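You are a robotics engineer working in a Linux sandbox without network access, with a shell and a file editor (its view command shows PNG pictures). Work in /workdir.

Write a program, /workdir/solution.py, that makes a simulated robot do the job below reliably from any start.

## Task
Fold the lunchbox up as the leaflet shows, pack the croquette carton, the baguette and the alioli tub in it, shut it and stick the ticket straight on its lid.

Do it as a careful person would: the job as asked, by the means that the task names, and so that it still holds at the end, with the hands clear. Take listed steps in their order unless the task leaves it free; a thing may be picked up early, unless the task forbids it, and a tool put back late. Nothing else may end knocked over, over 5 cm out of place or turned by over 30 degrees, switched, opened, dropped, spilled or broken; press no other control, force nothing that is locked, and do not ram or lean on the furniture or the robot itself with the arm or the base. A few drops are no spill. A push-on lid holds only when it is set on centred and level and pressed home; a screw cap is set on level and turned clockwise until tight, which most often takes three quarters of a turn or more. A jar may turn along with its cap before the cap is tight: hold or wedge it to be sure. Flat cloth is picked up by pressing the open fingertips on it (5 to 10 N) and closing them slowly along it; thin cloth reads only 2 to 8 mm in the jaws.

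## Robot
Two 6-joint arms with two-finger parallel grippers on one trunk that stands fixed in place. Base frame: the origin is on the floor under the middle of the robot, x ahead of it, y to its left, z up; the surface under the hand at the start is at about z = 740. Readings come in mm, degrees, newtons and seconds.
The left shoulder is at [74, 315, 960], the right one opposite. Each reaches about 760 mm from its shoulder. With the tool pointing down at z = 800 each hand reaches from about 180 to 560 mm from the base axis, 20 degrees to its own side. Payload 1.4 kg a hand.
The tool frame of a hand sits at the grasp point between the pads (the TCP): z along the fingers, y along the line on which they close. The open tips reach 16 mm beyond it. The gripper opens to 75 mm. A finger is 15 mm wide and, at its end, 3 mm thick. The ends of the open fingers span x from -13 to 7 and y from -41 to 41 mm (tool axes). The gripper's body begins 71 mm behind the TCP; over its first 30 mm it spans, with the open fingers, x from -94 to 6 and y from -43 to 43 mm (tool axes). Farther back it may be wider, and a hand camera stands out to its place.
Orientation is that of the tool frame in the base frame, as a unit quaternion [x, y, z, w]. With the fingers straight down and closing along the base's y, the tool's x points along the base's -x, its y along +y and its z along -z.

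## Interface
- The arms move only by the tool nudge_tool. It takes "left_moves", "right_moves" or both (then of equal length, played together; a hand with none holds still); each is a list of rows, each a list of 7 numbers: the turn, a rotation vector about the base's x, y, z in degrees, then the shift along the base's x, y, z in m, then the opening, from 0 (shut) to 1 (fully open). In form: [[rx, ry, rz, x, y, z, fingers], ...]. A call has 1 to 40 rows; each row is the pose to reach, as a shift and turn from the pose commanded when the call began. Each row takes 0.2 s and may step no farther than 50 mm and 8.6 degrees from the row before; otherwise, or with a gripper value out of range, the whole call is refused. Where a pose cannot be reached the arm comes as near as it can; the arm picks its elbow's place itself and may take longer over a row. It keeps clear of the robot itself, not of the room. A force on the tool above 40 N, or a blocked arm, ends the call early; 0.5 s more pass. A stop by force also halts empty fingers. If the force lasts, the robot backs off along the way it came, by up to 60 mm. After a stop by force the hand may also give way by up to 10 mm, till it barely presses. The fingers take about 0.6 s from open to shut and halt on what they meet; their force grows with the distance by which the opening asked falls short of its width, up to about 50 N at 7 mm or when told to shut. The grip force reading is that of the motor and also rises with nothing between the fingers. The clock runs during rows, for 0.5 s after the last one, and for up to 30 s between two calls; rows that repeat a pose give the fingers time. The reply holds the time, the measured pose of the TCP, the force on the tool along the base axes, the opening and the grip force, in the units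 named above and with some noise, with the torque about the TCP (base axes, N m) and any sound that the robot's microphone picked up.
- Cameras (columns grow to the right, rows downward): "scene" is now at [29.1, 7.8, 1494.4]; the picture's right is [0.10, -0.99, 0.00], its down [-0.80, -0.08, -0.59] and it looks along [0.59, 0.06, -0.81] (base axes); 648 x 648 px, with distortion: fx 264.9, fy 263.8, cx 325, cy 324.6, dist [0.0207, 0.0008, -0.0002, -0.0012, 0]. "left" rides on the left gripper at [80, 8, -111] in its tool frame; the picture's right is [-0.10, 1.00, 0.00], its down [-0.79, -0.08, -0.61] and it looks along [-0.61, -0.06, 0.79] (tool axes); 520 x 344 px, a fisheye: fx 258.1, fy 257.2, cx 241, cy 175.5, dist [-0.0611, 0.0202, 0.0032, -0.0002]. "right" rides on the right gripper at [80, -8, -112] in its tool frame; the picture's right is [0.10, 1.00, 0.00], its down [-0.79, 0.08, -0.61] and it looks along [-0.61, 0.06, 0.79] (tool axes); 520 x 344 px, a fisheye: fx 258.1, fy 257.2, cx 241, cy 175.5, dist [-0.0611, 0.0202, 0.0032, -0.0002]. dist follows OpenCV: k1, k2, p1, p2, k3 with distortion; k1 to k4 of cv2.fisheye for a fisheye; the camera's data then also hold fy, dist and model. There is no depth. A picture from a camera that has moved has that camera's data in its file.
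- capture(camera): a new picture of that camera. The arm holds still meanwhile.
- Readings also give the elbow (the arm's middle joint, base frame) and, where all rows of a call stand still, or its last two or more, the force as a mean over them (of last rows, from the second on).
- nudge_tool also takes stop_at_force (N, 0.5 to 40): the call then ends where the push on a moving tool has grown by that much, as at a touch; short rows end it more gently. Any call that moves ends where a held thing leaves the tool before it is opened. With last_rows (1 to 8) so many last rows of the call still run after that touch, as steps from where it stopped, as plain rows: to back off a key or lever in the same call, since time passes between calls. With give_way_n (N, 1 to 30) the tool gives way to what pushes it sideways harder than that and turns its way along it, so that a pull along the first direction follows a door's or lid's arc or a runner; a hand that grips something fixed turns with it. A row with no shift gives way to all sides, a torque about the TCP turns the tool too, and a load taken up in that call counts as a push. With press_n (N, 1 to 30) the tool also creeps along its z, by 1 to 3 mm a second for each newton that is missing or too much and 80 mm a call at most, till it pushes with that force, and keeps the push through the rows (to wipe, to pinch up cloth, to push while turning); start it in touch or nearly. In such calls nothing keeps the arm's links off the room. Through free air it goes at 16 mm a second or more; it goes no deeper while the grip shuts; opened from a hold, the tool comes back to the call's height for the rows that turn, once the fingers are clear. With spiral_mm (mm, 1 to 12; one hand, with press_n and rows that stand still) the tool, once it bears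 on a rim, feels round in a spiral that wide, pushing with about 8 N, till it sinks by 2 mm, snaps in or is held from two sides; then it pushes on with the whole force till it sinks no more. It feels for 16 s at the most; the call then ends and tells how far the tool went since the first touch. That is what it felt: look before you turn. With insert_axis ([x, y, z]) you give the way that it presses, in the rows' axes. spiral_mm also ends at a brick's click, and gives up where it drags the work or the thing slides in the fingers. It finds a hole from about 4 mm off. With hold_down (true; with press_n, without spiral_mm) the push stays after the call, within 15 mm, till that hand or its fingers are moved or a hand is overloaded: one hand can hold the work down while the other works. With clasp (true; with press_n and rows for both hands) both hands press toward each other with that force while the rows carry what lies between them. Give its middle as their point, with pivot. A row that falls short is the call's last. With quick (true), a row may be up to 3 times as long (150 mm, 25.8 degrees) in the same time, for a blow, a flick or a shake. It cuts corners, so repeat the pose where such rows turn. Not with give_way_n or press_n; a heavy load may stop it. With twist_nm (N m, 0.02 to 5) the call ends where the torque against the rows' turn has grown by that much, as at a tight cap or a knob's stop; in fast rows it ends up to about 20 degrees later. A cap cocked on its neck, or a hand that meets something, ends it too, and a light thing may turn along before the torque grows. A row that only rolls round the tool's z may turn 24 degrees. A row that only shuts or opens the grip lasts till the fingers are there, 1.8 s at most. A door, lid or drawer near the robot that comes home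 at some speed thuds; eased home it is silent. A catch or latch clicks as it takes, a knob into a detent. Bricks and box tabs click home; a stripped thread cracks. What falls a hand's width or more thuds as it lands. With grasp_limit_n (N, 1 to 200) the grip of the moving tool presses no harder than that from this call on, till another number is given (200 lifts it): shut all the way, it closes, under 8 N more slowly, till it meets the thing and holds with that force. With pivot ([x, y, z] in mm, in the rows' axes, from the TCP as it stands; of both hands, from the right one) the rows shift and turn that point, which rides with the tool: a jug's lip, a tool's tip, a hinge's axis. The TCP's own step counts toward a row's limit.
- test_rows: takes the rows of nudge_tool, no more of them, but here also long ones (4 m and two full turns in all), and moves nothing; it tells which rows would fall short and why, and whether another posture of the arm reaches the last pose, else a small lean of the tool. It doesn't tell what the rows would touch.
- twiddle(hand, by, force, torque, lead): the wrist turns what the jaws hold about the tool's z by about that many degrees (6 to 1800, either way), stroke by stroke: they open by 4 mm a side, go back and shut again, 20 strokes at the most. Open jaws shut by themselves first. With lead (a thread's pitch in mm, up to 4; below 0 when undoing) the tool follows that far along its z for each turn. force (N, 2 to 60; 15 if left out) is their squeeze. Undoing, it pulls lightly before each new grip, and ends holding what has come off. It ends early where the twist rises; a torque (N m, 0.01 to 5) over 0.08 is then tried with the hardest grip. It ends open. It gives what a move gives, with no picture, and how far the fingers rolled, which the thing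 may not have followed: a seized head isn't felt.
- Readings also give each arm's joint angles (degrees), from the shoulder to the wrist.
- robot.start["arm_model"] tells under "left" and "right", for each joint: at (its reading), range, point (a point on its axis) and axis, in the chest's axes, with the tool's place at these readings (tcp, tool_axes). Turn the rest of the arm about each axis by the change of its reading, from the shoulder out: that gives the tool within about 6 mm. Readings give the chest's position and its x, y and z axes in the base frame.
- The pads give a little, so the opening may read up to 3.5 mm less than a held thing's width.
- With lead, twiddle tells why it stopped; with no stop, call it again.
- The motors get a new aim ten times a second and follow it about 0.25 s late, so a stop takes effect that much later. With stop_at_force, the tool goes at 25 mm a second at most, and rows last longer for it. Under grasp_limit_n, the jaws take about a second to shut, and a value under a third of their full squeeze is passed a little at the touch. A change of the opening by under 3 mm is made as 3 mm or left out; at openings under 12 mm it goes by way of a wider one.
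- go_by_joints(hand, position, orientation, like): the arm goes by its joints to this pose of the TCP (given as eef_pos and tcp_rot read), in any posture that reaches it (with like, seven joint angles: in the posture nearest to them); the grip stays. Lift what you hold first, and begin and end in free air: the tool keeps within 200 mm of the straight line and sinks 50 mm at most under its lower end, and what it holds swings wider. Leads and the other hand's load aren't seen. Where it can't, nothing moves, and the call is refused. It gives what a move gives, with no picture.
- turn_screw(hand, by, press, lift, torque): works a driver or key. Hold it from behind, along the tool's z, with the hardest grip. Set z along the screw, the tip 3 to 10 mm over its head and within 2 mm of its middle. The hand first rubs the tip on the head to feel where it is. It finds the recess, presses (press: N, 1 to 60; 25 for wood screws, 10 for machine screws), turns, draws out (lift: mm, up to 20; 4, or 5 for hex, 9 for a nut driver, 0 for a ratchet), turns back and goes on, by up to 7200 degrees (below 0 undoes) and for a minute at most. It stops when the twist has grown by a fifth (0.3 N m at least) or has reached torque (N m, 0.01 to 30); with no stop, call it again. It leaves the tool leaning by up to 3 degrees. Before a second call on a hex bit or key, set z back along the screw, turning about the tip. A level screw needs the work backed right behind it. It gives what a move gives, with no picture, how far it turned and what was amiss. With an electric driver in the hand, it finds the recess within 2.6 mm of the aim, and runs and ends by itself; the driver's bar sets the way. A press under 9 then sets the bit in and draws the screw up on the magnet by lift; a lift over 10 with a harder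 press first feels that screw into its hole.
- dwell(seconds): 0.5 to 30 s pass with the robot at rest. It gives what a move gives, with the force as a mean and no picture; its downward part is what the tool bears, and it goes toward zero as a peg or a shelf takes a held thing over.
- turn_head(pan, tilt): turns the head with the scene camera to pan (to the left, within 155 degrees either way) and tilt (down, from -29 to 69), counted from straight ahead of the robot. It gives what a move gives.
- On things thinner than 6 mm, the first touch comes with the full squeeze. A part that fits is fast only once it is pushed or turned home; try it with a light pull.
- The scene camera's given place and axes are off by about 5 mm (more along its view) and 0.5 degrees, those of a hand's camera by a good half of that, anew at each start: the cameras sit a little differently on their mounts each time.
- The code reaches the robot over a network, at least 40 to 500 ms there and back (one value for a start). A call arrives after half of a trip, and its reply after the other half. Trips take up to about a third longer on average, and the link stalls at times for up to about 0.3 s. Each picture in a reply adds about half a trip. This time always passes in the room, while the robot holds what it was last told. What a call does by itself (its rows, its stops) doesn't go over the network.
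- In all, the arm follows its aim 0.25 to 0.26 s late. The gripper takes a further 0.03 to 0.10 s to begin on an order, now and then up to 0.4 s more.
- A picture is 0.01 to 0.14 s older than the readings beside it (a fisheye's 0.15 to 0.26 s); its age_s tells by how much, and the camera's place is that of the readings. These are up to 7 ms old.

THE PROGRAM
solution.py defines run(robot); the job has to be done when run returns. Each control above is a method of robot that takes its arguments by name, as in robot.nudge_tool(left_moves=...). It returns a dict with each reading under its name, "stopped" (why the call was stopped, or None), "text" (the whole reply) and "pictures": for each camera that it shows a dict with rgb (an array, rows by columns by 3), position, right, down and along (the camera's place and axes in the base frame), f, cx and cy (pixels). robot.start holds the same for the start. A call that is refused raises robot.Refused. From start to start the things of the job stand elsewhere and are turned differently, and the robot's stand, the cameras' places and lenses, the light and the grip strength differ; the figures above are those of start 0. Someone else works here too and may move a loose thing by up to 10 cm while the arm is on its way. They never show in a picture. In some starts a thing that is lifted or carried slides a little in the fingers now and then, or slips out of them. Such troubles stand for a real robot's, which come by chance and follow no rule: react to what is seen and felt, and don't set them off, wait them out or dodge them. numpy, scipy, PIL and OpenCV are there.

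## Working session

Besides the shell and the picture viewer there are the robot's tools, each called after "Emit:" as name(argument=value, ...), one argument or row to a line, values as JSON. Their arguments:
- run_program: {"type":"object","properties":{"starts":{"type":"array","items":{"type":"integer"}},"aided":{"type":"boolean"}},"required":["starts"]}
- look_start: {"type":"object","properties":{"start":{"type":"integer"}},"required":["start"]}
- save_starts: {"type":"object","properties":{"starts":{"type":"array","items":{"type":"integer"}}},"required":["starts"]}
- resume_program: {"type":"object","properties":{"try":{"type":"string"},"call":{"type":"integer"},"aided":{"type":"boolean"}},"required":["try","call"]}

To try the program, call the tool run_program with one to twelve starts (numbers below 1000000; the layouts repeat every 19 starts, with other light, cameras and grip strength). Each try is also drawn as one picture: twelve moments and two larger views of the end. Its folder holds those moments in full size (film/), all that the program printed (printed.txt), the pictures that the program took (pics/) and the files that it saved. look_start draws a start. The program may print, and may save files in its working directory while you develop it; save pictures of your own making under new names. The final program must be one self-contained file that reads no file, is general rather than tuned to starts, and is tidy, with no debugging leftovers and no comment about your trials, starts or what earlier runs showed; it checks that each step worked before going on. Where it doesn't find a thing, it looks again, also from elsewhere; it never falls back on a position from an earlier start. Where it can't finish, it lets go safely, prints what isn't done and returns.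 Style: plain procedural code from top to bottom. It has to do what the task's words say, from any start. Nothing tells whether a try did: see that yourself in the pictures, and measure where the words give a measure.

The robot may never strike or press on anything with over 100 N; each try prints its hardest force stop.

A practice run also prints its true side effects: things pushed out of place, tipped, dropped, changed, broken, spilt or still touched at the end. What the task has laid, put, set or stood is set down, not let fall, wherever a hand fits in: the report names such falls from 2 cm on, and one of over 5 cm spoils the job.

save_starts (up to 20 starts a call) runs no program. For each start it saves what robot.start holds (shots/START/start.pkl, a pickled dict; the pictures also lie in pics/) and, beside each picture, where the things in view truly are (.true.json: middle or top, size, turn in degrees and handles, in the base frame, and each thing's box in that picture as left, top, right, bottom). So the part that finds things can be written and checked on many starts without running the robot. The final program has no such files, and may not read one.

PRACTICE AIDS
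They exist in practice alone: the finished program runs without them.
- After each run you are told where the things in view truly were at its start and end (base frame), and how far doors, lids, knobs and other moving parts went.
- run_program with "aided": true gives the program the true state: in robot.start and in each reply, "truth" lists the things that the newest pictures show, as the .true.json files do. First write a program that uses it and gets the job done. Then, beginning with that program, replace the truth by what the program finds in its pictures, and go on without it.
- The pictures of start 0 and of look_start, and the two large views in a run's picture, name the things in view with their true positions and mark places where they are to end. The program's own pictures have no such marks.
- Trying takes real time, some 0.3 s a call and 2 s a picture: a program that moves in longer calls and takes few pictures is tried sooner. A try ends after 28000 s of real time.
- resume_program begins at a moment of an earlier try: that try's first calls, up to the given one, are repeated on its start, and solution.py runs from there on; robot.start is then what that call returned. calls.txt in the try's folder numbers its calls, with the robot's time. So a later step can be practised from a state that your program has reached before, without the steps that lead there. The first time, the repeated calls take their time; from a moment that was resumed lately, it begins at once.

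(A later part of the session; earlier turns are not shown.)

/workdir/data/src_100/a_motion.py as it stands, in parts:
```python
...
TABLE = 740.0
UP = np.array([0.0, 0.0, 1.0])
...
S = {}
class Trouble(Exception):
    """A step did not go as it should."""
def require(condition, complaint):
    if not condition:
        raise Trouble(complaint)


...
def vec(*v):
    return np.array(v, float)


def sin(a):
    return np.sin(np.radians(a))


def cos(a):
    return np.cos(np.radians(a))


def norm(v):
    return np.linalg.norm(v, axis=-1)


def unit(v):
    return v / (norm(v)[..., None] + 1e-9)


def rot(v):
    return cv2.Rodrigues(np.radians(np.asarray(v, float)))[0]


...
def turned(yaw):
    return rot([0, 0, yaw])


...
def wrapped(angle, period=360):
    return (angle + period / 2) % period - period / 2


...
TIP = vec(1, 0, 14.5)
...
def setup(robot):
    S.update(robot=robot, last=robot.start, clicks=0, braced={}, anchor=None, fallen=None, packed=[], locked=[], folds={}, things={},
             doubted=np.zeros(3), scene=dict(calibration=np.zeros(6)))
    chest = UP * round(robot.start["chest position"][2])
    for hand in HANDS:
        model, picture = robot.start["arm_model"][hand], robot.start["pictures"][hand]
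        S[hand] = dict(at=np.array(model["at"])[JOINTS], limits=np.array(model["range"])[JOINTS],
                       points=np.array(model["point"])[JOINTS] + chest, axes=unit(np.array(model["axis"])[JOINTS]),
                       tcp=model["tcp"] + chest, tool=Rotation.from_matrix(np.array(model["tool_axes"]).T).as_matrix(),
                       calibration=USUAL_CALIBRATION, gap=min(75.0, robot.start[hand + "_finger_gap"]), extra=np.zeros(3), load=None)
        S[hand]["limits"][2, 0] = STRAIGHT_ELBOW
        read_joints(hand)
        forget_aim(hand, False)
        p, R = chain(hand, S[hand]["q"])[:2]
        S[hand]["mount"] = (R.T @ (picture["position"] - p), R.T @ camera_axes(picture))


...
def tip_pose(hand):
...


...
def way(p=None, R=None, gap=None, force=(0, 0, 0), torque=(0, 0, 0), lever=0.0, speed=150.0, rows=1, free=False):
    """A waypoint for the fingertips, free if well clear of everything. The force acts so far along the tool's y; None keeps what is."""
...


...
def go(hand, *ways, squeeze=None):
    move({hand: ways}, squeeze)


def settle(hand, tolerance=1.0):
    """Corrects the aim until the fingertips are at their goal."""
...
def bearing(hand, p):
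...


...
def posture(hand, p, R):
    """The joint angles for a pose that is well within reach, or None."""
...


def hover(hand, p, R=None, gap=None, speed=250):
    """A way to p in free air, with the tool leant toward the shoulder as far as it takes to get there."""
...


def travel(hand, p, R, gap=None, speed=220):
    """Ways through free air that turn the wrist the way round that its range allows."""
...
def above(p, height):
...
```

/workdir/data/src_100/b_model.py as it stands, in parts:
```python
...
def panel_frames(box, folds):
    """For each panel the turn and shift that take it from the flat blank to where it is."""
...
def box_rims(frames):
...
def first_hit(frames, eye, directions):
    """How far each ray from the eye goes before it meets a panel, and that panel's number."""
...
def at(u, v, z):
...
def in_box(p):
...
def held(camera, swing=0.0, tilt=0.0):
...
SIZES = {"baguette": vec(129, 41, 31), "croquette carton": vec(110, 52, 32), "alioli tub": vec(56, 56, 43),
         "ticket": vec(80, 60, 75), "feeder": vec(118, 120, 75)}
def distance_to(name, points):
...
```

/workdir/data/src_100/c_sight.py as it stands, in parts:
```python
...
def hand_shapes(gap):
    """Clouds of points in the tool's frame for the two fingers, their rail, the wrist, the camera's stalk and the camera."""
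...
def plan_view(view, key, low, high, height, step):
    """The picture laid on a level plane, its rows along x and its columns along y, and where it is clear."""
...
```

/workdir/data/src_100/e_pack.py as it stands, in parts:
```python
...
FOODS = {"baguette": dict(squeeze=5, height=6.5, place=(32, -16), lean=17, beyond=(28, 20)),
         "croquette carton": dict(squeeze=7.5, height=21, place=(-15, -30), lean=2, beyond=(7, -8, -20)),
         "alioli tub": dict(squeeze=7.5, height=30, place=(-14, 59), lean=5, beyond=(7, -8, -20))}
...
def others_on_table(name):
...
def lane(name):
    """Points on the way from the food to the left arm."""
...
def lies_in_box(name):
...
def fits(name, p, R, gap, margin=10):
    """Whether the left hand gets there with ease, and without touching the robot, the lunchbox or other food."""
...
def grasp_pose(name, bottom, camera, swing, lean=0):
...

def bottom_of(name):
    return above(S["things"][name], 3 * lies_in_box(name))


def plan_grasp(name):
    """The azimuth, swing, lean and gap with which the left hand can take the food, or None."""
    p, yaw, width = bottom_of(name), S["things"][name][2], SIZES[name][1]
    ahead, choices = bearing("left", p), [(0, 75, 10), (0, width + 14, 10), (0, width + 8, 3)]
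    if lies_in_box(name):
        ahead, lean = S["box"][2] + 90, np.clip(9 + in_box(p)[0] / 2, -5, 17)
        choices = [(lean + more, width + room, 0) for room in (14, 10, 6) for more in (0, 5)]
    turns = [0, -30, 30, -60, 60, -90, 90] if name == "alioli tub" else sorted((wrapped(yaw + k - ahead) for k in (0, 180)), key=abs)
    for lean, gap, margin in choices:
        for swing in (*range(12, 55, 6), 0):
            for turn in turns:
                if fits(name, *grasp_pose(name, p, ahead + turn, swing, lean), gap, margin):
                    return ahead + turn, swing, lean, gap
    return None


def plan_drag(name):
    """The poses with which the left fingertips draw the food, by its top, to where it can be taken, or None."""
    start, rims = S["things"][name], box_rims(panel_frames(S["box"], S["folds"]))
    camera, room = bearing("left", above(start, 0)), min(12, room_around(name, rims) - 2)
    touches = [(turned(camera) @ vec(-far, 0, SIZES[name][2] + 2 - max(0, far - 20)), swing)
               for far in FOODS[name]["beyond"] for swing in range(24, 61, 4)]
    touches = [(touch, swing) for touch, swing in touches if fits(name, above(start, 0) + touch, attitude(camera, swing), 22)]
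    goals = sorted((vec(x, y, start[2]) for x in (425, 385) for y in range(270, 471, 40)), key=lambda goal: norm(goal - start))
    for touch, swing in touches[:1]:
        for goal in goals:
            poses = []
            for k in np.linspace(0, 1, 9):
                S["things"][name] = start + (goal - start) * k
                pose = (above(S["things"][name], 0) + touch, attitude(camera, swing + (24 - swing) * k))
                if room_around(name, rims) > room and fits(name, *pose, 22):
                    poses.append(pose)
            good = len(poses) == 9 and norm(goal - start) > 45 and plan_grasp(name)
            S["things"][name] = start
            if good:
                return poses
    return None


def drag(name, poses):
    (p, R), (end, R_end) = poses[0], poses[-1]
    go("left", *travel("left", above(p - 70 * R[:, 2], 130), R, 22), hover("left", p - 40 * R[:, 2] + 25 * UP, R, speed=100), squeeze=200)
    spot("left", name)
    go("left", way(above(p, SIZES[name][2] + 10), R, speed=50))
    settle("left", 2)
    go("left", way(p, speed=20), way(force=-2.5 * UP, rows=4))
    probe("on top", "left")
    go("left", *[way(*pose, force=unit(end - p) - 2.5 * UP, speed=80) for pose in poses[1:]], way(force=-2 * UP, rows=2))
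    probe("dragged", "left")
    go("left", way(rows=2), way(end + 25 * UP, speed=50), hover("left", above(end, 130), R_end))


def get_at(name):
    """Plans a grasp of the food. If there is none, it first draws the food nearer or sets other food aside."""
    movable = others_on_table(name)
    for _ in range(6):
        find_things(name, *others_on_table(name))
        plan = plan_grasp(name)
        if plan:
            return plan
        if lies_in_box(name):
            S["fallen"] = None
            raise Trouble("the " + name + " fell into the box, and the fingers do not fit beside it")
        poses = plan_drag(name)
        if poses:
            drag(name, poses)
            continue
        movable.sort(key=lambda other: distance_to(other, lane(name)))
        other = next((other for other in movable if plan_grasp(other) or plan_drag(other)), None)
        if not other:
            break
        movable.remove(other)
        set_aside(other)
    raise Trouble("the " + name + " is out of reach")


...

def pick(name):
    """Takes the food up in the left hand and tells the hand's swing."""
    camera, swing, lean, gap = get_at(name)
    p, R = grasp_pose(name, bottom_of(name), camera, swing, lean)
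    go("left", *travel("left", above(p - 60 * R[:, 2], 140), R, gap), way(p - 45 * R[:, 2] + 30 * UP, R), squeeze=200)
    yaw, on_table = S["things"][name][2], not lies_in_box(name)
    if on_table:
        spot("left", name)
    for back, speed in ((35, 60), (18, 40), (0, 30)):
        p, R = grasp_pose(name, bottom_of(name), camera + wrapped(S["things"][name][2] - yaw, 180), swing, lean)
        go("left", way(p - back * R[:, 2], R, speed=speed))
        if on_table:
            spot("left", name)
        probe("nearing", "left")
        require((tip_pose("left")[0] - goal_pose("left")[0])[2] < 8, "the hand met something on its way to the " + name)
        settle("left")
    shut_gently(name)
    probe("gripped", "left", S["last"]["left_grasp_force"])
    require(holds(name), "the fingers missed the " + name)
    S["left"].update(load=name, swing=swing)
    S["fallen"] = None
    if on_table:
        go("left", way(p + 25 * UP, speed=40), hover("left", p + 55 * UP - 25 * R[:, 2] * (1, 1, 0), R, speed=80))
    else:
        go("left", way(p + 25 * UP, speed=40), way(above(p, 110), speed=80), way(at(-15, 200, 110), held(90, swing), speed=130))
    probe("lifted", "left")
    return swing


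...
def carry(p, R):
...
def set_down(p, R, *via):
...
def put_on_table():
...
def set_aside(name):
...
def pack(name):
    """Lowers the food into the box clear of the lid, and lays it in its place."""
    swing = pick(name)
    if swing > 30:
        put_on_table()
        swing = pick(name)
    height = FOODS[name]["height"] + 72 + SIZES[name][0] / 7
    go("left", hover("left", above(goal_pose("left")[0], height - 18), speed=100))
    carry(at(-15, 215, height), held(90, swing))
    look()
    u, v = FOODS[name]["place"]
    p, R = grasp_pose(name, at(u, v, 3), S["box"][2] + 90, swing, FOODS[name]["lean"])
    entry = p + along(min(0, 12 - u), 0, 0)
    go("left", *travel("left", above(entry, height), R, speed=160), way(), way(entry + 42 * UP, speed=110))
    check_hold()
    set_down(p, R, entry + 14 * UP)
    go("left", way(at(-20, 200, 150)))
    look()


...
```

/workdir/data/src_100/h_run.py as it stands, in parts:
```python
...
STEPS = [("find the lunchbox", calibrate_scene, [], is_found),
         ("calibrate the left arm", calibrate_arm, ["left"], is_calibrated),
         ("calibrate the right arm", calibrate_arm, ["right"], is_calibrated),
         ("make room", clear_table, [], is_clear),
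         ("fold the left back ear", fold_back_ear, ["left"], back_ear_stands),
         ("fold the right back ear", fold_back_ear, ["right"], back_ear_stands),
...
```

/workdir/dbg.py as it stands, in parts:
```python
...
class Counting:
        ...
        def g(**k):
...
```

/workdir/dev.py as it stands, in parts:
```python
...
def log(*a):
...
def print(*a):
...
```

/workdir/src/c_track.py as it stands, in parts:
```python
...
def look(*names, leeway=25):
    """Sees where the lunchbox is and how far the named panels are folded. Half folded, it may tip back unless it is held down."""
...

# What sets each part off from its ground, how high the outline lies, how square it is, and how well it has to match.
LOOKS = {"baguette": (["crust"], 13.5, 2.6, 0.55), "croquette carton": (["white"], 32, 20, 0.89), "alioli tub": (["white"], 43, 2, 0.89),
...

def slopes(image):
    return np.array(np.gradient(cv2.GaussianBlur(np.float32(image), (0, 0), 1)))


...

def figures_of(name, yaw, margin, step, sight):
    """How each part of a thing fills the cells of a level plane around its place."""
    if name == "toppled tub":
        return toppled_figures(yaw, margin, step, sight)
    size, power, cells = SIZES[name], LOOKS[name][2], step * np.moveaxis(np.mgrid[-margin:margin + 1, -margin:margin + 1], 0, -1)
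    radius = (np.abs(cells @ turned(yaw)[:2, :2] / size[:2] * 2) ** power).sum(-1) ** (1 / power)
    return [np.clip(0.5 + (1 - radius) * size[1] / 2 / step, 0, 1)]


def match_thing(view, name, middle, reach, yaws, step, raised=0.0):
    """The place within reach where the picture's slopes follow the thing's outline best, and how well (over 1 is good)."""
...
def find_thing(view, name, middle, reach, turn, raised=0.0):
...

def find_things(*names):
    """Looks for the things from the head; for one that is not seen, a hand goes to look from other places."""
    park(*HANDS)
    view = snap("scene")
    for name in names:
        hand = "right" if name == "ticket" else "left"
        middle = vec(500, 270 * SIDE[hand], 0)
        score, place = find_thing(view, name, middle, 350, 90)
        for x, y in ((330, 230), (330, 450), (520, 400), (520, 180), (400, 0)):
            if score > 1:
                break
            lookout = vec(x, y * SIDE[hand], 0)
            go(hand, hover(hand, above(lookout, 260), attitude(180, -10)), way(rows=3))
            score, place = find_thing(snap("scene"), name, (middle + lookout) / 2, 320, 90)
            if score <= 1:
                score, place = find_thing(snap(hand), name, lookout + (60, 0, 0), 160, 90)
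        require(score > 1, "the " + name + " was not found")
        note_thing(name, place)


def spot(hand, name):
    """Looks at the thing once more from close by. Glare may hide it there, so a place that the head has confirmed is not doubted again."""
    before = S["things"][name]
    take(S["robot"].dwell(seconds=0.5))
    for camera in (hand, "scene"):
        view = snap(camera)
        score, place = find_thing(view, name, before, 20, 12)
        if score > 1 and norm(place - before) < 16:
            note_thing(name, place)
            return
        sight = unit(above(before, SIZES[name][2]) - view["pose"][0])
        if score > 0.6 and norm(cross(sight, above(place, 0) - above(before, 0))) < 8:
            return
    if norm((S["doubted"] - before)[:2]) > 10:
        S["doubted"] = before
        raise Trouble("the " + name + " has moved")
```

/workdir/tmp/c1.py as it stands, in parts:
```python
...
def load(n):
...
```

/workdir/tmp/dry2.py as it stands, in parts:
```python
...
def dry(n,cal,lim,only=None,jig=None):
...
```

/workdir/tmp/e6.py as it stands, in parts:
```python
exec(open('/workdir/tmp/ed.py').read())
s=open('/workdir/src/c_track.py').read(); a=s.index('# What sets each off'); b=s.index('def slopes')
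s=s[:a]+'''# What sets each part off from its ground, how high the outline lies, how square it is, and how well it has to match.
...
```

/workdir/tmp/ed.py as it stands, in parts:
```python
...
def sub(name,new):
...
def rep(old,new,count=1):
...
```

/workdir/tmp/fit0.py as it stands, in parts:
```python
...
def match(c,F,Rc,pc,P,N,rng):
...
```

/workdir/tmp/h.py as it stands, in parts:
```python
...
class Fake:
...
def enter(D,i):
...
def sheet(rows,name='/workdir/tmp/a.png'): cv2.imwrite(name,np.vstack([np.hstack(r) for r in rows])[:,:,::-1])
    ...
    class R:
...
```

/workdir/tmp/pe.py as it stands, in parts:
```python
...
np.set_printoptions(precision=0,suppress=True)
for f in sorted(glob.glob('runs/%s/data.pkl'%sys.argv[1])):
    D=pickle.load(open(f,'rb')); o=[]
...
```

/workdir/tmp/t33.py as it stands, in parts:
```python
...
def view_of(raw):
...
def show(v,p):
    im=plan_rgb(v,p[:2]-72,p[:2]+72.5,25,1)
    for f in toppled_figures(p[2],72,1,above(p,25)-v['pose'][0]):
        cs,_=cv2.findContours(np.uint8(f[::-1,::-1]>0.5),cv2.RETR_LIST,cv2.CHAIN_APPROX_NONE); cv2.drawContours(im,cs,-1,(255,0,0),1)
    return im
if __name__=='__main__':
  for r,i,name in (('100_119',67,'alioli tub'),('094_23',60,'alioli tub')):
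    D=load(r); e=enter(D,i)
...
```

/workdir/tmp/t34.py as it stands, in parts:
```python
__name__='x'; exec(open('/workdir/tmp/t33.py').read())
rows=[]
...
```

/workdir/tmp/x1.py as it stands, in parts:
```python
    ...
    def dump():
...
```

View /workdir/tmp/a.png

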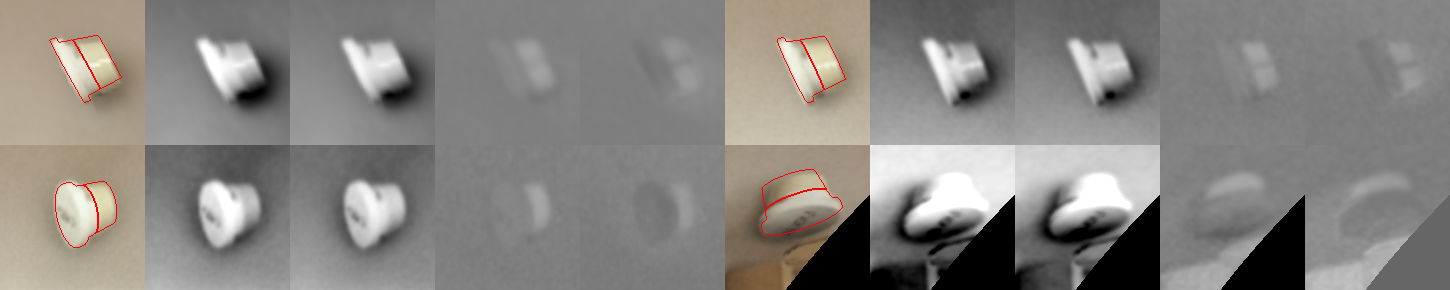

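```bash
cd /workdir && grep -n "def state" -A3 dev.py | cut -c1-250; grep -n "LOOKS" src/*.py dev.py tmp/mock.py | cut -c1-120; sed -n '60,104p' dev.py | cut -c1-250
```

```text
62:def state(): return copy.deepcopy({k:v for k,v in S.items() if k not in('robot','last','T')})
63-def recorded(kind,real,cheat):
64-    def f(*args,**kw):
65-        if S.get('inside'): return real(*args,**kw)
src/c_track.py:141:LOOKS = {"baguette": (["crust"], 13.5, 2.6, 0.55), "croquette carton": (["white"], 32, 20, 0.89), "al
src/c_track.py:166:    size, power, cells = SIZES[name], LOOKS[name][2], step * np.moveaxis(np.mgrid[-margin:margin + 1,
src/c_track.py:173:    keys, height, _, least = LOOKS[name]
src/e_pack.py:237:    find_things(*LOOKS)
    D['views'].append(dict(camera=camera,pic=pic,q={h:S[h]['q'] for h in HANDS},gaps={h:gap_of(h) for h in HANDS},call=S['calls']))
    return v
def state(): return copy.deepcopy({k:v for k,v in S.items() if k not in('robot','last','T')})
def recorded(kind,real,cheat):
    def f(*args,**kw):
        if S.get('inside'): return real(*args,**kw)
        e=dict(kind=kind,args=args,before=state(),first=len(D['views']),step=S.get('step')); D['events'].append(e); S['inside']=1; t0=time.process_time(); r=None
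        try:
            if kind in CHEAT or real is None:
                take(S['robot'].dwell(seconds=0.5))
                for c in ('scene',)+HANDS: snap(c)
                return cheat(true_state(S['T']),*args)
            r=real(*args,**kw); return r
        finally:
            S['inside']=0; t=true_state(S['T']); e.update(last=len(D['views']),truth=t,after=state())
            if kind in('look','survey'):
                log(' ',kind,'e%d #%d'%(len(D['events'])-1,S['calls']),S['box'],'moved',S['box']-e['before']['box'],'q%.2f'%S.get('share',0),brief(S['folds']),*(['| ERR',S['box']-t['box'],' '.join('%s%+.0f'%(k,fold(k)-v) for k,v in t['folds'].items()
            else:
                log(' ',kind,'e%d #%d'%(len(D['events'])-1,S['calls']),*S.pop('scores',[]),'' if r is None else A(r),*['%s%s'%(n[:3],p.round().astype(int))+('' if n not in t['things'] else ' err%s z%.0f t%.0f'%(np.r_[(p-t['things'][n])[:2],wrapped(p[
            if kind=='look' and S['packed']: log('     in box',*['%s%s y%.0f z%.0f t%.0f'%(n[:3],in_box(above(p,0))[:2].round(),wrapped(p[2]-S['box'][2]-90*(n!='ticket'),180),*t['more'][n]) for n,p in t['things'].items() if norm(in_box(above(p,0)))<1
    return f
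def cheat_look(t,*a):
    if t['box'] is not None: S['box']=t['box']
    S['folds'].update(t['folds'])
def cheat_things(t,*a):
    S['things'].update(t['things']); p=S['things']['ticket']; S['things']['feeder']=p+43*vec(cos(p[2]),sin(p[2]),0)
look=recorded('look',globals().get('look'),cheat_look); survey=recorded('survey',globals().get('survey'),cheat_look)
find_things=recorded('things',find_things,cheat_things); spot=recorded('spot',spot,cheat_things)
ticket_in_hand=recorded('inhand',ticket_in_hand,None)
_scene=calibrate_scene
def calibrate_scene():
    _scene(); t=true_box(S['T'])
    if t is not None: S['gauge']=(t,S['box'])
    log('  scene',S['box'],t,S['scene']['calibration'])
STEPS[0]=(STEPS[0][0],calibrate_scene,*STEPS[0][2:])
_setup=setup
def setup(robot):
    if STATE: S.update(pickle.loads(base64.b64decode(STATE))); S.update(robot=Counting(robot),last=robot.start,T={}); [S[h].setdefault('load',None) for h in HANDS]; S.setdefault('doubted',np.zeros(3)); S.setdefault('fallen',None); S.setdefault('seen'
    else:
        _setup(Counting(robot)); S.update(calls=0,T={},key=str(A(S['left']['at']).round(1).tolist())+str(round(robot.start['pictures']['left']['f'],1)))
        for h,c in zip(HANDS,CALS.get(S['key'],())): S[h].update(calibration=A(c),calibrated=True)
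_perform=perform; _print=print
def print(*a):
    log('!!',*a); _print('#%d'%S['calls'],*a); S['troubles']=S.get('troubles',0)+1
    if S['troubles']>MAXTROUBLE: raise SystemError('enough')
```

```bash
cd /workdir && cat > tmp/e7.py <<'E'
exec(open('/workdir/tmp/ed.py').read())
s=open('/workdir/src/c_track.py').read(); a=s.index('# What sets each part'); b=s.index('def slopes')
s=s[:a]+'''# What sets each part off from its ground, how high the outline lies, and how well it has to match.
LOOKS = {"baguette": (["crust"], 13.5, 0.55), "croquette carton": (["white"], 32, 0.89), "alioli tub": (["white"], 43, 0.89),
         "ticket": (["white"], 75, 0.89), "standing tub": (["white", "crust"], 40, 0.4), "toppled tub": (["white", "crust"], 29, 0.4)}
SQUARENESS = {"baguette": 2.6, "croquette carton": 20, "alioli tub": 2, "ticket": 20}
TILTS = {"standing tub": 0, "toppled tub": 76}


'''+s[b:]; open('/workdir/src/c_track.py','w').write(s)
sub('toppled_figures','''def tub_figures(R, margin, step, sight):
    """The white and the yellow part of the tub, turned by R about its lid, as they look along this line of sight."""
    around, figure = np.arange(0, 360, 10), np.zeros((2 * margin + 1, 2 * margin + 1, 3), np.uint8)
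    white, yellow = (255, 0, 0), (0, 255, 0)
    parts = [((-40, 19), (-16, 22), yellow), ((-16, 22), (0, 24), white), ((-3, 28), (3, 28), white)]
    for *rings, colour in parts[::1 if sight @ R[:, 2] < 0 else -1]:
        points = np.concatenate([np.c_[r * cos(around), r * sin(around), np.full(36, z)] for z, r in rings]) @ R.T
        points = margin + (points - points[:, 2:] * sight / sight[2])[:, 1::-1] / step
        cv2.fillConvexPoly(figure, cv2.convexHull(np.int32(16 * points)), colour, cv2.LINE_AA, 4)
    return [figure[..., 0] / 255, figure[..., 1] / 255]
''')
sub('figures_of','''def figures_of(name, yaw, margin, step, sight):
    """How each part of a thing fills the cells of a level plane around its place."""
    if name in TILTS:
        return tub_figures(turned(yaw) @ rot([0, TILTS[name], 0]), margin, step, sight)
    size, power, cells = SIZES[name], SQUARENESS[name], step * np.moveaxis(np.mgrid[-margin:margin + 1, -margin:margin + 1], 0, -1)
    radius = (np.abs(cells @ turned(yaw)[:2, :2] / size[:2] * 2) ** power).sum(-1) ** (1 / power)
    return [np.clip(0.5 + (1 - radius) * size[1] / 2 / step, 0, 1)]
''')
rep('keys, height, _, least = LOOKS[name]','keys, height, least = LOOKS[name]')
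rep('find_things(*LOOKS)','find_things(*FOODS, "ticket")')
rep('''def find_things(*names):''','''def is_toppled(name):
    return name == "alioli tub" and S["toppled"]


def check_tub(view, score, place):
    """After a mishap the tub may lie on its side, anywhere that the table has changed since it last stood."""
    if S["attempt"] and "table" in S:
        near = place
        if score <= 1:
            changed = cv2.dilate(np.uint8(np.abs(cv2.blur(view["white"] - S["table"], (3, 3))) > 0.12), np.ones((15, 15)))
            masked = dict(view, hidden=view["hidden"] | 1 - changed)
            near = max((match_thing(masked, "toppled tub", vec(x, y, 0), 60, range(0, 360, 15), 3)
                        for x in range(260, 741, 120) for y in range(-80, 641, 120)), key=lambda match: match[0])[1]
        standing, lying = (find_thing(view, name, near, 35, 180) for name in TILTS)
        S["toppled"] = lying[0] > max(1, standing[0])
        if S["toppled"]:
            return lying
    if score > 1:
        S["table"] = view["white"]
    return score, place


def find_things(*names):''')
rep('''        score, place = find_thing(view, name, middle, 350, 90)
''','''        score, place = find_thing(view, name, middle, 350, 90)
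        if name == "alioli tub":
            score, place = check_tub(view, score, place)
''')
rep('score, place = find_thing(view, name, before, 20, 12)','score, place = find_thing(view, "toppled tub" if is_toppled(name) else name, before, 20, 12)')
rep('''fallen=None, packed=[], locked=[], folds={}, things={},
             doubted''','''fallen=None, toppled=False, packed=[], locked=[],
             folds={}, things={}, doubted''')
rep("if k not in('robot','last','T')","if k not in('robot','last','T','table')")
rep("S.setdefault('fallen',None);","S.setdefault('fallen',None); S.setdefault('toppled',False);")
E
python3 tmp/e7.py; cat > tmp/t35.py <<'E'
__name__='x'; exec(open('/workdir/tmp/t33.py').read())
sc=[]
def probe(t,c,n,s,p): sc.append((n,float(s),p))
def test(D,i,ref):
    e=enter(D,i); v=view_of(D['views'][e['first']]); S.update(attempt=1,toppled=False,table=v['white'] if ref is None else ref); sc.clear(); t=time.time()
    s,p=check_tub(v,*find_thing(v,'alioli tub',vec(500,270,0),350,90)); return v,e,time.time()-t
if sys.argv[1]=='t':
  for r in sys.argv[2:]:
    D=pickle.load(open('runs/%s/data.pkl'%r.replace('_','_start'),'rb')); ref=None; n=0
    for i,e in enumerate(D['events']):
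        if e['kind']=='things' and 'alioli tub' in e['args'] and n<2:
            v,e,t=test(D,i,ref); up=e['truth']['more']['alioli tub'][1]<10; n+=not up
            print(r,i,up,S['toppled'],*['%s %.2f %s'%(a,b,c.round()) for a,b,c in sc],'%.1fs'%t)
            if up: ref=v['white']
else:
    out=[]
    for f in sorted(glob.glob('runs/09[48]*/data.pkl')+glob.glob('runs/100*/data.pkl')):
        D=pickle.load(open(f,'rb')); last=vec(0,0,0)
        for i,e in enumerate(D['events']):
            if e['kind']=='things' and 'alioli tub' in e['args'] and 'alioli tub' in e['truth']['more'] and e['truth']['more']['alioli tub'][1]<10 and norm((e['truth']['things']['alioli tub']-last)[:2])>10:
                last=e['truth']['things']['alioli tub']; test(D,i,None); out.append((sc[2][1]/sc[1][1],sc[0][1],sc[1][1],sc[2][1],f[5:-9],i,last.round()))
    out.sort(key=lambda o:-o[0]); print(len(out),np.median([o[0] for o in out]))
    for o in out[:10]: print('%.2f'%o[0],*o[1:])
E
OMP_NUM_THREADS=1 python3 tmp/t35.py t 100_119 094_23 &  OMP_NUM_THREADS=1 python3 tmp/t35.py a > tmp/o.txt; wait; cat tmp/o.txt
```

```text
100_119 0 True False ali 1.09 [470. 386.   0.] sta 1.58 [ 471.  387. -172.] top 1.44 [ 477.  391. -139.] 0.4s
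100_119 28 True False ali 1.09 [470. 386.   0.] sta 1.59 [ 471.  387. -166.] top 1.44 [ 476.  391. -146.] 0.4s
100_119 33 True False ali 1.09 [470. 386.   0.] sta 1.58 [ 471.  387. -166.] top 1.44 [ 477.  391. -136.] 0.4s
100_119 40 True False ali 1.09 [470. 386.   0.] sta 1.57 [ 471.  387. -166.] top 1.45 [ 476.  391. -142.] 0.4s
100_119 42 True False ali 1.09 [470. 386.   0.] sta 1.60 [ 471.  387. -166.] top 1.44 [ 477.  391. -142.] 0.4s
100_119 48 True False ali 1.09 [470. 386.   0.] sta 1.60 [ 471.  387. -166.] top 1.45 [ 477.  391. -144.] 0.4s
100_119 54 True False ali 1.09 [470. 386.   0.] sta 1.59 [ 471.  387. -166.] top 1.44 [ 477.  391. -142.] 0.4s
100_119 61 True False ali 1.09 [470. 386.   0.] sta 1.59 [ 471.  387. -166.] top 1.43 [ 476.  391. -145.] 0.4s
100_119 67 False True ali 0.80 [376.  -2.   0.] sta 0.60 [251. 669.  10.] top 1.03 [258. 682. 256.] 2.6s
100_119 69 False True ali 0.80 [376.  -2.   0.] sta 0.62 [249. 669.  20.] top 1.03 [254. 680. 256.] 2.6s
094_23 0 True True ali 1.06 [665. 523.   0.] sta 1.50 [ 668.  525. -170.] top 1.50 [ 676.  531. -140.] 0.4s
094_23 34 True True ali 1.06 [665. 523.   0.] sta 1.48 [ 669.  525. -170.] top 1.52 [ 677.  531. -140.] 0.4s
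094_23 41 True True ali 1.06 [665. 523.   0.] sta 1.48 [ 668.  526. -170.] top 1.52 [ 677.  531. -142.] 0.4s
094_23 48 True True ali 1.06 [665. 523.   0.] sta 1.49 [ 668.  524. -170.] top 1.51 [ 677.  531. -142.] 0.4s
094_23 53 True False ali 1.07 [503. 260.   0.] sta 1.49 [ 506.  259. -146.] top 1.40 [ 512.  264. -147.] 0.4s
094_23 60 False False ali 0.83 [379.  -3.   0.] sta 0.67 [ 450. -126.  -78.] top 0.66 [ 463. -130.  195.] 2.5s
094_23 62 False False ali 0.83 [379.  -3.   0.] sta 0.50 [553. 585.  67.] top 0.62 [558. 592. 234.] 2.4s
48 0.9401933945602261
1.06 1.08 1.55 1.65 098_start101 58 [503. 442.  29.]
1.00 1.06 1.5 1.5 094_start23 0 [ 667.  526. -119.]
0.99 1.09 1.56 1.55 100_start120 52 [500. 440.  29.]
0.99 1.07 1.53 1.51 100_start118 0 [ 668.  525. -119.]
0.99 1.09 1.51 1.49 094_start20 6 [498. 443.   5.]
0.98 1.09 1.55 1.52 100_start115 6 [500. 440.   1.]
0.97 1.1 1.53 1.49 098_start103 61 [500. 261.  -8.]
0.97 1.08 1.5 1.46 100_start116 0 [ 746.  335. -169.]
0.97 1.08 1.58 1.53 098_start106 0 [ 678.  325. -172.]
0.97 1.09 1.57 1.52 098_start104 0 [ 625.  382. -119.]
```

```bash
cd /workdir && cat > tmp/t36.py <<'E'
__name__='x'; exec(open('/workdir/tmp/t33.py').read())
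D=load('100_119'); e=enter(D,61); a=view_of(D['views'][e['first']]); e=enter(D,67); v=view_of(D['views'][e['first']])
d=cv2.blur(v['white']-a['white'],(3,3)); print(np.percentile(d,[1,10,50,90,99]))
changed=cv2.dilate(np.uint8(np.abs(d)>0.12),np.ones((15,15)))
m=dict(v,hidden=v['hidden']|1-changed)
print(sorted(((round(float(s),2),p.round().tolist()) for x in range(260,741,120) for y in range(-80,641,120) for s,p in [match_thing(m,'toppled tub',vec(x,y,0),60,range(0,360,15),3)]),reverse=True)[:5])
sheet([[cv2.resize(x,(400,400)) for x in (v['rgb']*(1-m['hidden'])[...,None],np.dstack([np.uint8(np.clip(128+d*400,0,255))]*3))]])
E
OMP_NUM_THREADS=1 python3 tmp/t36.py
```

```text
[-0.1 -0.  -0.   0.   0.1]
[(1.21, [245.0, 700.0, 150.0]), (1.05, [455.0, 433.0, 120.0]), (0.87, [554.0, 595.0, 90.0]), (0.85, [560.0, 598.0, 90.0]), (0.85, [551.0, 580.0, 210.0])]
```

View /workdir/tmp/a.png

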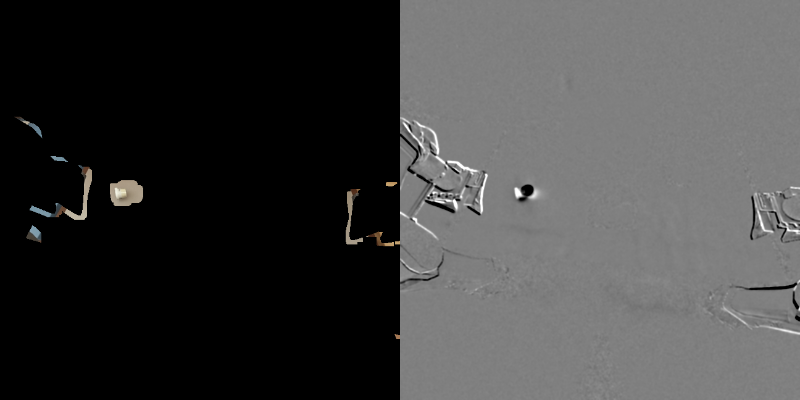

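```bash
cd /workdir && cat > tmp/e8.py <<'E'
exec(open('/workdir/tmp/ed.py').read())
s=open('/workdir/src/c_track.py').read(); a=s.index('# What sets each part'); b=s.index('def slopes')
s=s[:a]+'''# What sets each part off from its ground, how high the outline lies, and how well it has to match.
LOOKS = {"baguette": (["crust"], 13.5, 0.55), "croquette carton": (["white"], 32, 0.89), "alioli tub": (["white"], 43, 0.89),
         "toppled tub": (["white", "crust"], 29, 0.38), "ticket": (["white"], 75, 0.89)}
SQUARENESS = {"baguette": 2.6, "croquette carton": 20, "alioli tub": 2, "ticket": 20}
TOPPLE = 76


'''+s[b:]; open('/workdir/src/c_track.py','w').write(s)
rep('''    if name in TILTS:
        return tub_figures(turned(yaw) @ rot([0, TILTS[name], 0]), margin, step, sight)''','''    if name == "toppled tub":
        return tub_figures(turned(yaw) @ rot([0, TOPPLE, 0]), margin, step, sight)''')
sub('check_tub','''def find_tub(view, middle):
    """If the tub is not seen standing, it may lie on its side where the table has grown whitest since it last stood."""
    score, place = find_thing(view, "alioli tub", middle, 350, 0)
    S["toppled"] = False
    if score > 1:
        S["table"] = view["white"]
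    elif "table" in S:
        low = middle[:2] - 380
        gain, clear = plan_view(dict(view, gain=view["white"] - S["table"]), "gain", low, low + 760, 29, 4)
        gain = cv2.GaussianBlur(gain * cv2.erode(clear, np.ones((7, 7))), (0, 0), 2.5)
        near = vec(*(low + 4 * np.array(np.unravel_index(gain.argmax(), gain.shape))), 0)
        score, place = find_thing(view, "toppled tub", near, 45, 180)
        S["toppled"] = score > 1
    return score, place
''')
rep('''        score, place = find_thing(view, name, middle, 350, 90)
        if name == "alioli tub":
            score, place = check_tub(view, score, place)
''','''        score, place = find_tub(view, middle) if name == "alioli tub" else find_thing(view, name, middle, 350, 90)
''')
sub('bottom_of','''def bottom_of(name):
    """Where the food rests; for the toppled tub, where it would stand if it were righted about its lid."""
    return above(S["things"][name], 3 * lies_in_box(name) - 11 * is_toppled(name))


def upright_swing(name, camera, swing):
    """The swing at which food that is taken with this azimuth and swing is upright."""
    return swing - TOPPLE * is_toppled(name) * np.sign(cos(camera - S["things"][name][2]))
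''')
rep('''    turns = [0, -30, 30, -60, 60, -90, 90] if name == "alioli tub" else sorted((wrapped(yaw + k - ahead) for k in (0, 180)), key=abs)
    for lean, gap, margin in choices:
        for swing in (*range(12, 55, 6), 0):
            for turn in turns:
                if fits(name, *grasp_pose(name, p, ahead + turn, swing, lean), gap, margin):
                    return ahead + turn, swing, lean, gap
''','''    turns = sorted((wrapped(yaw + k - ahead) for k in (0, 180)), key=abs)
    if is_toppled(name):
        holds = [(ahead + turn, swing) for swing in range(-24, 55, 6) for turn in turns]
        holds.sort(key=lambda hold: abs(upright_swing(name, *hold) - 15))
    else:
        turns = [0, -30, 30, -60, 60, -90, 90] if name == "alioli tub" else turns
        holds = [(ahead + turn, swing) for swing in (*range(12, 55, 6), 0) for turn in turns]
    for lean, gap, margin in choices:
        for camera, swing in holds:
            if fits(name, *grasp_pose(name, p, camera, swing, lean), gap, margin):
                return camera, swing, lean, gap
'''.replace('holds','angles').replace('hold','pair'))
E
python3 tmp/e8.py; cat > tmp/t37.py <<'E'
import sys; sys.argv=['x']
__name__='x'; exec(open('tmp/dry2.py').read())
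def st():
    S['packed']=['baguette','croquette carton']; n='alioli tub'; S['folds']['lid']=0
    for sw in (-36,-30,-24,-18,-12,-6,0,36,42,48,54,57,60):
        print(sw,[''.join('#' if fits(n,*grasp_pose(n,vec(x,y,TABLE),180,sw),75) else '.' for x in range(320,501,30)) for y in (260,340,420,500)])
    S['toppled']=True
    for x,y in ((380,250),(456,434),(520,300),(600,400),(380,60)):
        o=[]
        for yaw in range(0,360,30):
            S['things'][n]=vec(x,y,yaw); g=plan_grasp(n); o.append('%d:'%yaw+('-' if not g else '%d>%d'%(g[1],upright_swing(n,*g[:2]))))
        print(x,y,*o)
STEPS[18]=('x',st,[],None)
dry(9,119,3,[18],lambda:S.update(station=vec(0,0,0)))
E
OMP_NUM_THREADS=1 python3 tmp/t37.py
```

```text
-36 ['.......', '.......', '.......', '.......']
-30 ['.......', '.......', '.......', '.......']
-24 ['##.....', '##.....', '#......', '#......']
-18 ['###....', '###....', '###....', '##.....']
-12 ['#####..', '#####..', '####...', '###....']
-6 ['######.', '######.', '######.', '#####..']
0 ['#######', '#######', '#######', '######.']
36 ['..#####', '..#####', '..#####', '..#####']
42 ['..#####', '..#####', '..#####', '..#####']
48 ['..#####', '..#####', '..#####', '..#####']
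54 ['..#####', '..#####', '..#####', '..#####']
57 ['...####', '...####', '..#####', '..#####']
60 ['.......', '.......', '.......', '.......']
380 250 0:-18>58 30:-24>52 60:-24>52 90:42>-34 120:54>-22 150:54>-22 180:54>-22 210:54>-22 240:30>-46 270:24>-52 300:-18>58 330:-6>70
456 434 0:-6>70 30:-6>70 60:-12>64 90:-6>70 120:54>-22 150:54>-22 180:54>-22 210:54>-22 240:54>-22 270:54>-22 300:-24>52 330:-12>64
520 300 0:0>76 30:0>76 60:-6>70 90:-6>70 120:54>-22 150:54>-22 180:54>-22 210:54>-22 240:54>-22 270:42>-34 300:-6>70 330:0>76
600 400 0:18>94 30:18>94 60:24>100 90:- 120:54>-22 150:54>-22 180:54>-22 210:54>-22 240:54>-22 270:- 300:30>106 330:18>94
380 60 0:- 30:- 60:- 90:- 120:- 150:- 180:- 210:- 240:- 270:- 300:- 330:-
```

```bash
cd /workdir && cat > tmp/t37.py <<'E'
import sys; sys.argv=['x']
__name__='x'; exec(open('tmp/dry2.py').read())
def why(name,p,R,gap,margin=0):
    cloud, frames = (np.concatenate(hand_shapes(gap)) - TIP) @ R.T + p, panel_frames(S["box"], S["folds"])
    rims, spokes = box_rims(frames), ((p - 100 * R[:, 2], cloud), (p, cloud[(cloud - p) @ R[:, 2] > -20]))
    return [int(x) for x in (np.all((cloud[:, 0] > 200) | (cloud[:, 2] > 875)),cloud[:, 2].min() > TABLE,*[first_hit(frames, hub, ends - hub)[0].min() > 1 for hub, ends in spokes],posture("left", p + (12, 0, 0), R) is not None,posture("left", p - 45 * R[:, 2] + 25 * UP, R) is not None)]
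def st():
    S['packed']=['baguette','croquette carton']; n='alioli tub'; S['folds']['lid']=0; S['toppled']=True; S['things'][n]=vec(380,60,90)
    print(S['box'],S['folds'],lies_in_box(n),bottom_of(n))
    for sw in (-12,0,12,24): print(why(n,*grasp_pose(n,bottom_of(n),90,sw,0),70))
STEPS[18]=('x',st,[],None)
dry(9,119,3,[18],lambda:S.update(station=vec(0,0,0)))
E
OMP_NUM_THREADS=1 python3 tmp/t37.py
```

```text
[398.   0.   0.] {'front': 90, 'back': 90, 'left front ear': 90, 'left back ear': 90, 'left outer': 90, 'left top': 90, 'left inner': 90, 'right front ear': 90, 'right back ear': 90, 'right outer': 90, 'right top': 90, 'right inner': 90, 'lid': 0} True [380.  60. 732.]
[1, 1, 0, 0, 0, 0]
[1, 1, 0, 0, 0, 0]
[1, 1, 0, 0, 1, 1]
[1, 1, 0, 0, 1, 1]
```

```bash
cd /workdir && cat > tmp/e9.py <<'E'
exec(open('/workdir/tmp/ed.py').read())
rep('''        ahead, lean = S["box"][2] + 90, np.clip(9 + in_box(p)[0] / 2, -5, 17)
        choices = [(lean + more, width + room, 0)''','''        ahead = S["box"][2] + 90
        choices = [(lean_in_box(p) + more, width + room, 0)''')
rep('''def plan_grasp(''','''def lean_in_box(p):
    return np.clip(9 + in_box(p)[0] / 2, -5, 17)


def plan_grasp(''')
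rep('''    start, rims = S["things"][name], box_rims(panel_frames(S["box"], S["folds"]))
    camera, room''','''    start, rims = S["things"][name], box_rims(panel_frames(S["box"], S["folds"]))
    if lies_in_box(name):
        u, v = FOODS[name]["place"]
        path = np.linspace(above(start, SIZES[name][2] + 3), at(min(u + 3, 3), v, SIZES[name][2] + 3), 5)
        return [(p, held(90, 16, lean_in_box(p))) for p in path] if norm(path[-1] - path[0]) > 8 else None
    camera, room''')
sub('drag','''def drag(name, poses):
    (p, R), (end, R_end) = poses[0], poses[-1]
    go("left", *travel("left", above(p - 70 * R[:, 2], 130), R, 22), hover("left", p - 40 * R[:, 2] + 25 * UP, R, speed=100), squeeze=200)
    if not lies_in_box(name):
        spot("left", name)
    go("left", way(above(p, SIZES[name][2] + 12), R, speed=50))
    settle("left", 2)
    go("left", way(p, speed=20), way(force=-2.5 * UP, rows=4))
    probe("on top", "left")
    rise = max(0, (tip_pose("left")[0] - p)[2]) * UP
    go("left", *[way(point + rise, R, force=unit(end - p) - 2.5 * UP, speed=80) for point, R in poses[1:]], way(force=-2 * UP, rows=2))
    probe("dragged", "left")
    go("left", way(rows=2), way(end + 25 * UP, speed=50), hover("left", above(end, 130), R_end))
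''')
sub('get_at','''def get_at(name):
    """Plans a grasp of the food. If there is none, it first draws the food nearer or sets other food aside."""
    movable = others_on_table(name)
    for _ in range(6):
        find_things(name, *others_on_table(name))
        if lies_in_box(name):
            look()
        plan = plan_grasp(name)
        if plan:
            return plan
        poses = plan_drag(name)
        if poses:
            drag(name, poses)
            continue
        movable.sort(key=lambda other: distance_to(other, lane(name)))
        other = next((other for other in movable if plan_grasp(other) or plan_drag(other)), None)
        if not other or lies_in_box(name):
            break
        movable.remove(other)
        set_aside(other)
    S["fallen"] = None
    raise Trouble("the fingers cannot get at the " + name)
''')
rep('''    """Takes the food up in the left hand and tells the hand's swing."""''','''    """Takes the food up in the left hand, and notes the swing at which to set it down."""''')
rep('''S["left"].update(load=name, swing=swing)''','''S["left"].update(load=name, swing=np.clip(upright_swing(name, camera, swing), -18, 54))''')
rep('''    probe("lifted", "left")
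    return swing
''','''    probe("lifted", "left")
''')
rep('''    swing = pick(name)
    if swing > 30:
        put_on_table()
        swing = pick(name)
    height = ''','''    pick(name)
    for _ in range(3):
        if S["left"]["swing"] > 30 or is_toppled(name):
            put_on_table()
            pick(name)
    require(not is_toppled(name), "the tub does not stand")
    swing, height = S["left"]["swing"], ''')
E
python3 tmp/e9.py; python3 - <<'E'
import pickle
D=pickle.load(open('/workdir/runs/100_start114/data.pkl','rb')); e=D['events'][49]; s=e['after']; print(s['calls'],s['fallen'],s['step']); pickle.dump(s,open('/workdir/runs/100_start114/ckpt_14.pkl','wb'))
E
python3 mk.py --first 14 --run 100_start114 --last 16 --trouble 4 --extra tmp/top.py 2>&1 | tail -1
cat > tmp/top.py <<'E'

# fault injection: lay the tub on its side at chosen places and headings
CASES=[(450,380,180,50,-26),(470,330,150,-6,54),(420,420,250,50,-26),(560,400,200,6,54),(400,300,110,0,54)]
_pack=pack
def pack(name):
    if name=='alioli tub' and CASES:
        pick(name)
        for _ in range(3):
            if is_toppled(name): put_on_table(); pick(name)
        x,y,cam,s0,s1=CASES.pop(0); sw=S['left']['swing']
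        end=sw+(70 if s1>s0 else -70); log('CASE',x,y,cam,sw,end)
        if not -24<=end<=56:
            put_on_table(); find_things(name); global plan_grasp; pg=plan_grasp
            plan_grasp=lambda n:(bearing('left',above(S['things'][n],0)),s0,0,75)
            try: pick(name)
            finally: plan_grasp=pg
        p,R=grasp_pose(name,vec(x,y,TABLE-2),cam,s1)
        if s1<0: p[0]=min(p[0],360)
        carry(above(p,90),R); set_down(p,R); S['troubles']=0
        raise Trouble('laid on its side for test')
    _pack(name)
STEPS[14:17]=[(t,pack,a,d) for t,_,a,d in STEPS[14:17]]
E
python3 mk.py --first 14 --run 100_start114 --last 16 --trouble 4 --extra tmp/top.py
```

```text
595 baguette 14
FileNotFoundError: [Errno 2] No such file or directory: 'tmp/top.py'
resume 100_start114 call 595
```

Emit:
resume_program(
  try="100_start114",
  call=595,
  aided=true,
)

```text
start 114: the program ran to its end; ended at 1828 s after 742 calls; force stops 1, the hardest at 61 N; side effects: order roll was dropped, not set down; baguette was let fall 7 cm into its place; picture: runs/104_start114/film.png
truly, at the start (base frame, mm): lunchbox middle [313.0, 19.0, 741.0], turned -72.0 degrees; croquette carton middle [469.0, 294.0, 756.0], turned 56.0 degrees; lunchbox inside top [317.0, 20.0, 743.0], turned -72.0 degrees; baguette middle [677.0, 387.0, 755.0], turned -51.0 degrees; alioli tub middle [497.0, 415.0, 762.0], turned 90.0 degrees; ticket middle [498.0, -266.0, 815.0], turned -70.0 degrees; lunchbox front wall middle [225.0, -10.0, 741.0], turned to 0.0 degrees (shut 90.0, open 0.0); lunchbox right front ear middle [266.0, -131.0, 741.0], turned to -0.0 degrees (shut 90.0, open 0.0); lunchbox right outer wall middle [356.0, -109.0, 741.0], turned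 to 0.0 degrees (shut 90.0, open 0.0); lunchbox right wall top middle [367.0, -142.0, 741.0], turned to 0.0 degrees (shut 90.0, open 0.0); lunchbox back wall middle [401.0, 48.0, 741.0], turned to -0.0 degrees (shut 90.0, open 0.0); lunchbox right back ear middle [440.0, -73.0, 741.0], turned to 0.0 degrees (shut 90.0, open 0.0); lunchbox left front ear middle [186.0, 111.0, 741.0], turned to -0.0 degrees (shut 90.0, open 0.0); lunchbox right inner wall middle [378.0, -175.0, 741.0], turned to 0.0 degrees (shut 90.0, open 0.0); lunchbox left outer wall middle [270.0, 147.0, 741.0], turned to 0.0 degrees (shut 90.0, open 0.0); lunchbox left wall top middle [259.0, 180.0, 741.0], turned to 0.0 degrees (shut 90.0, open 0.0)
truly, at the end (base frame, mm): lunchbox middle [398.0, -2.0, 741.0], turned -93.0 degrees; croquette carton middle [368.0, -26.0, 771.0], turned -94.0 degrees; baguette middle [413.0, 15.0, 758.0], turned -116.0 degrees; alioli tub middle [387.0, 59.0, 767.0], turned -74.0 degrees; ticket middle [498.0, -266.0, 815.0], turned -70.0 degrees; lunchbox right lid wing middle [455.0, -121.0, 865.0], turned to 0.0 degrees (shut 90.0, open 0.0); lunchbox left lid wing middle [469.0, 110.0, 865.0], turned to 0.0 degrees (shut 90.0, open 0.0); lunchbox left wall top middle [404.0, 98.0, 804.0], turned to 91.4 degrees (shut 90.0, open 0.0); label feeder middle [539.0, -251.0, 777.0], turned -70.0 degrees; lunchbox right wall top middle [392.0, -102.0, 804.0], turned to 90.8 degrees (shut 90.0, open 0.0); lunchbox left outer wall middle [404.0, 102.0, 773.0], turned to 89.6 degrees (shut 90.0, open 0.0); lunchbox left inner wall middle [404.0, 94.0, 773.0], turned to 87.9 degrees (shut 90.0, open 0.0); lunchbox right outer wall middle [392.0, -105.0, 773.0], turned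 to 89.6 degrees (shut 90.0, open 0.0); lunchbox right inner wall middle [392.0, -98.0, 773.0], turned to 88.6 degrees (shut 90.0, open 0.0)
truly, parts that move: lunchbox front wall turns from 90 (shut) to 0 (open) degrees: 0 at the start, 0 to 124.8 on the way, 89.4 at the end; lunchbox right front ear turns from 90 (shut) to 0 (open) degrees: -0 at the start, -0 to 172 on the way, 89.5 at the end; lunchbox right outer wall turns from 90 (shut) to 0 (open) degrees: 0 at the start, 0 to 90.4 on the way, 89.6 at the end; lunchbox right wall top turns from 90 (shut) to 0 (open) degrees: 0 at the start, 0 to 99.6 on the way, 90.8 at the end; lunchbox back wall turns from 90 (shut) to 0 (open) degrees: -0 at the start, -0 to 89.4 on the way, 89.4 at the end; lunchbox right back ear turns from 90 (shut) to 0 (open) degrees: 0 at the start, 0 to 172 on the way, 89.5 at the end; lunchbox left front ear turns from 90 (shut) to 0 (open) degrees: -0 at the start, -0 to 172 on the way, 89.5 at the end; lunchbox right inner wall turns from 90 (shut) to 0 (open) degrees: 0 at the start, 0 to 99.1 on the way, 88.6 at the end
#667 pack the baguette: the fingers cannot get at the baguette
#782 pack the alioli tub: the alioli tub has moved
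#828 pack the alioli tub: something slipped out of the fingers
#919 pack the alioli tub: laid on its side for test
#1037 pack the alioli tub: laid on its side for test
#1060 pack the alioli tub: the alioli tub has moved
#1193 pack the alioli tub: laid on its side for test
#1299 pack the alioli tub: it did not take
#1328 pack the alioli tub: a hand was stopped on its way
#1328 Not done: pack the alioli tub, fold the lid's flaps, crease the lid, shut the lid, stick the ticket on, press the lid home
```

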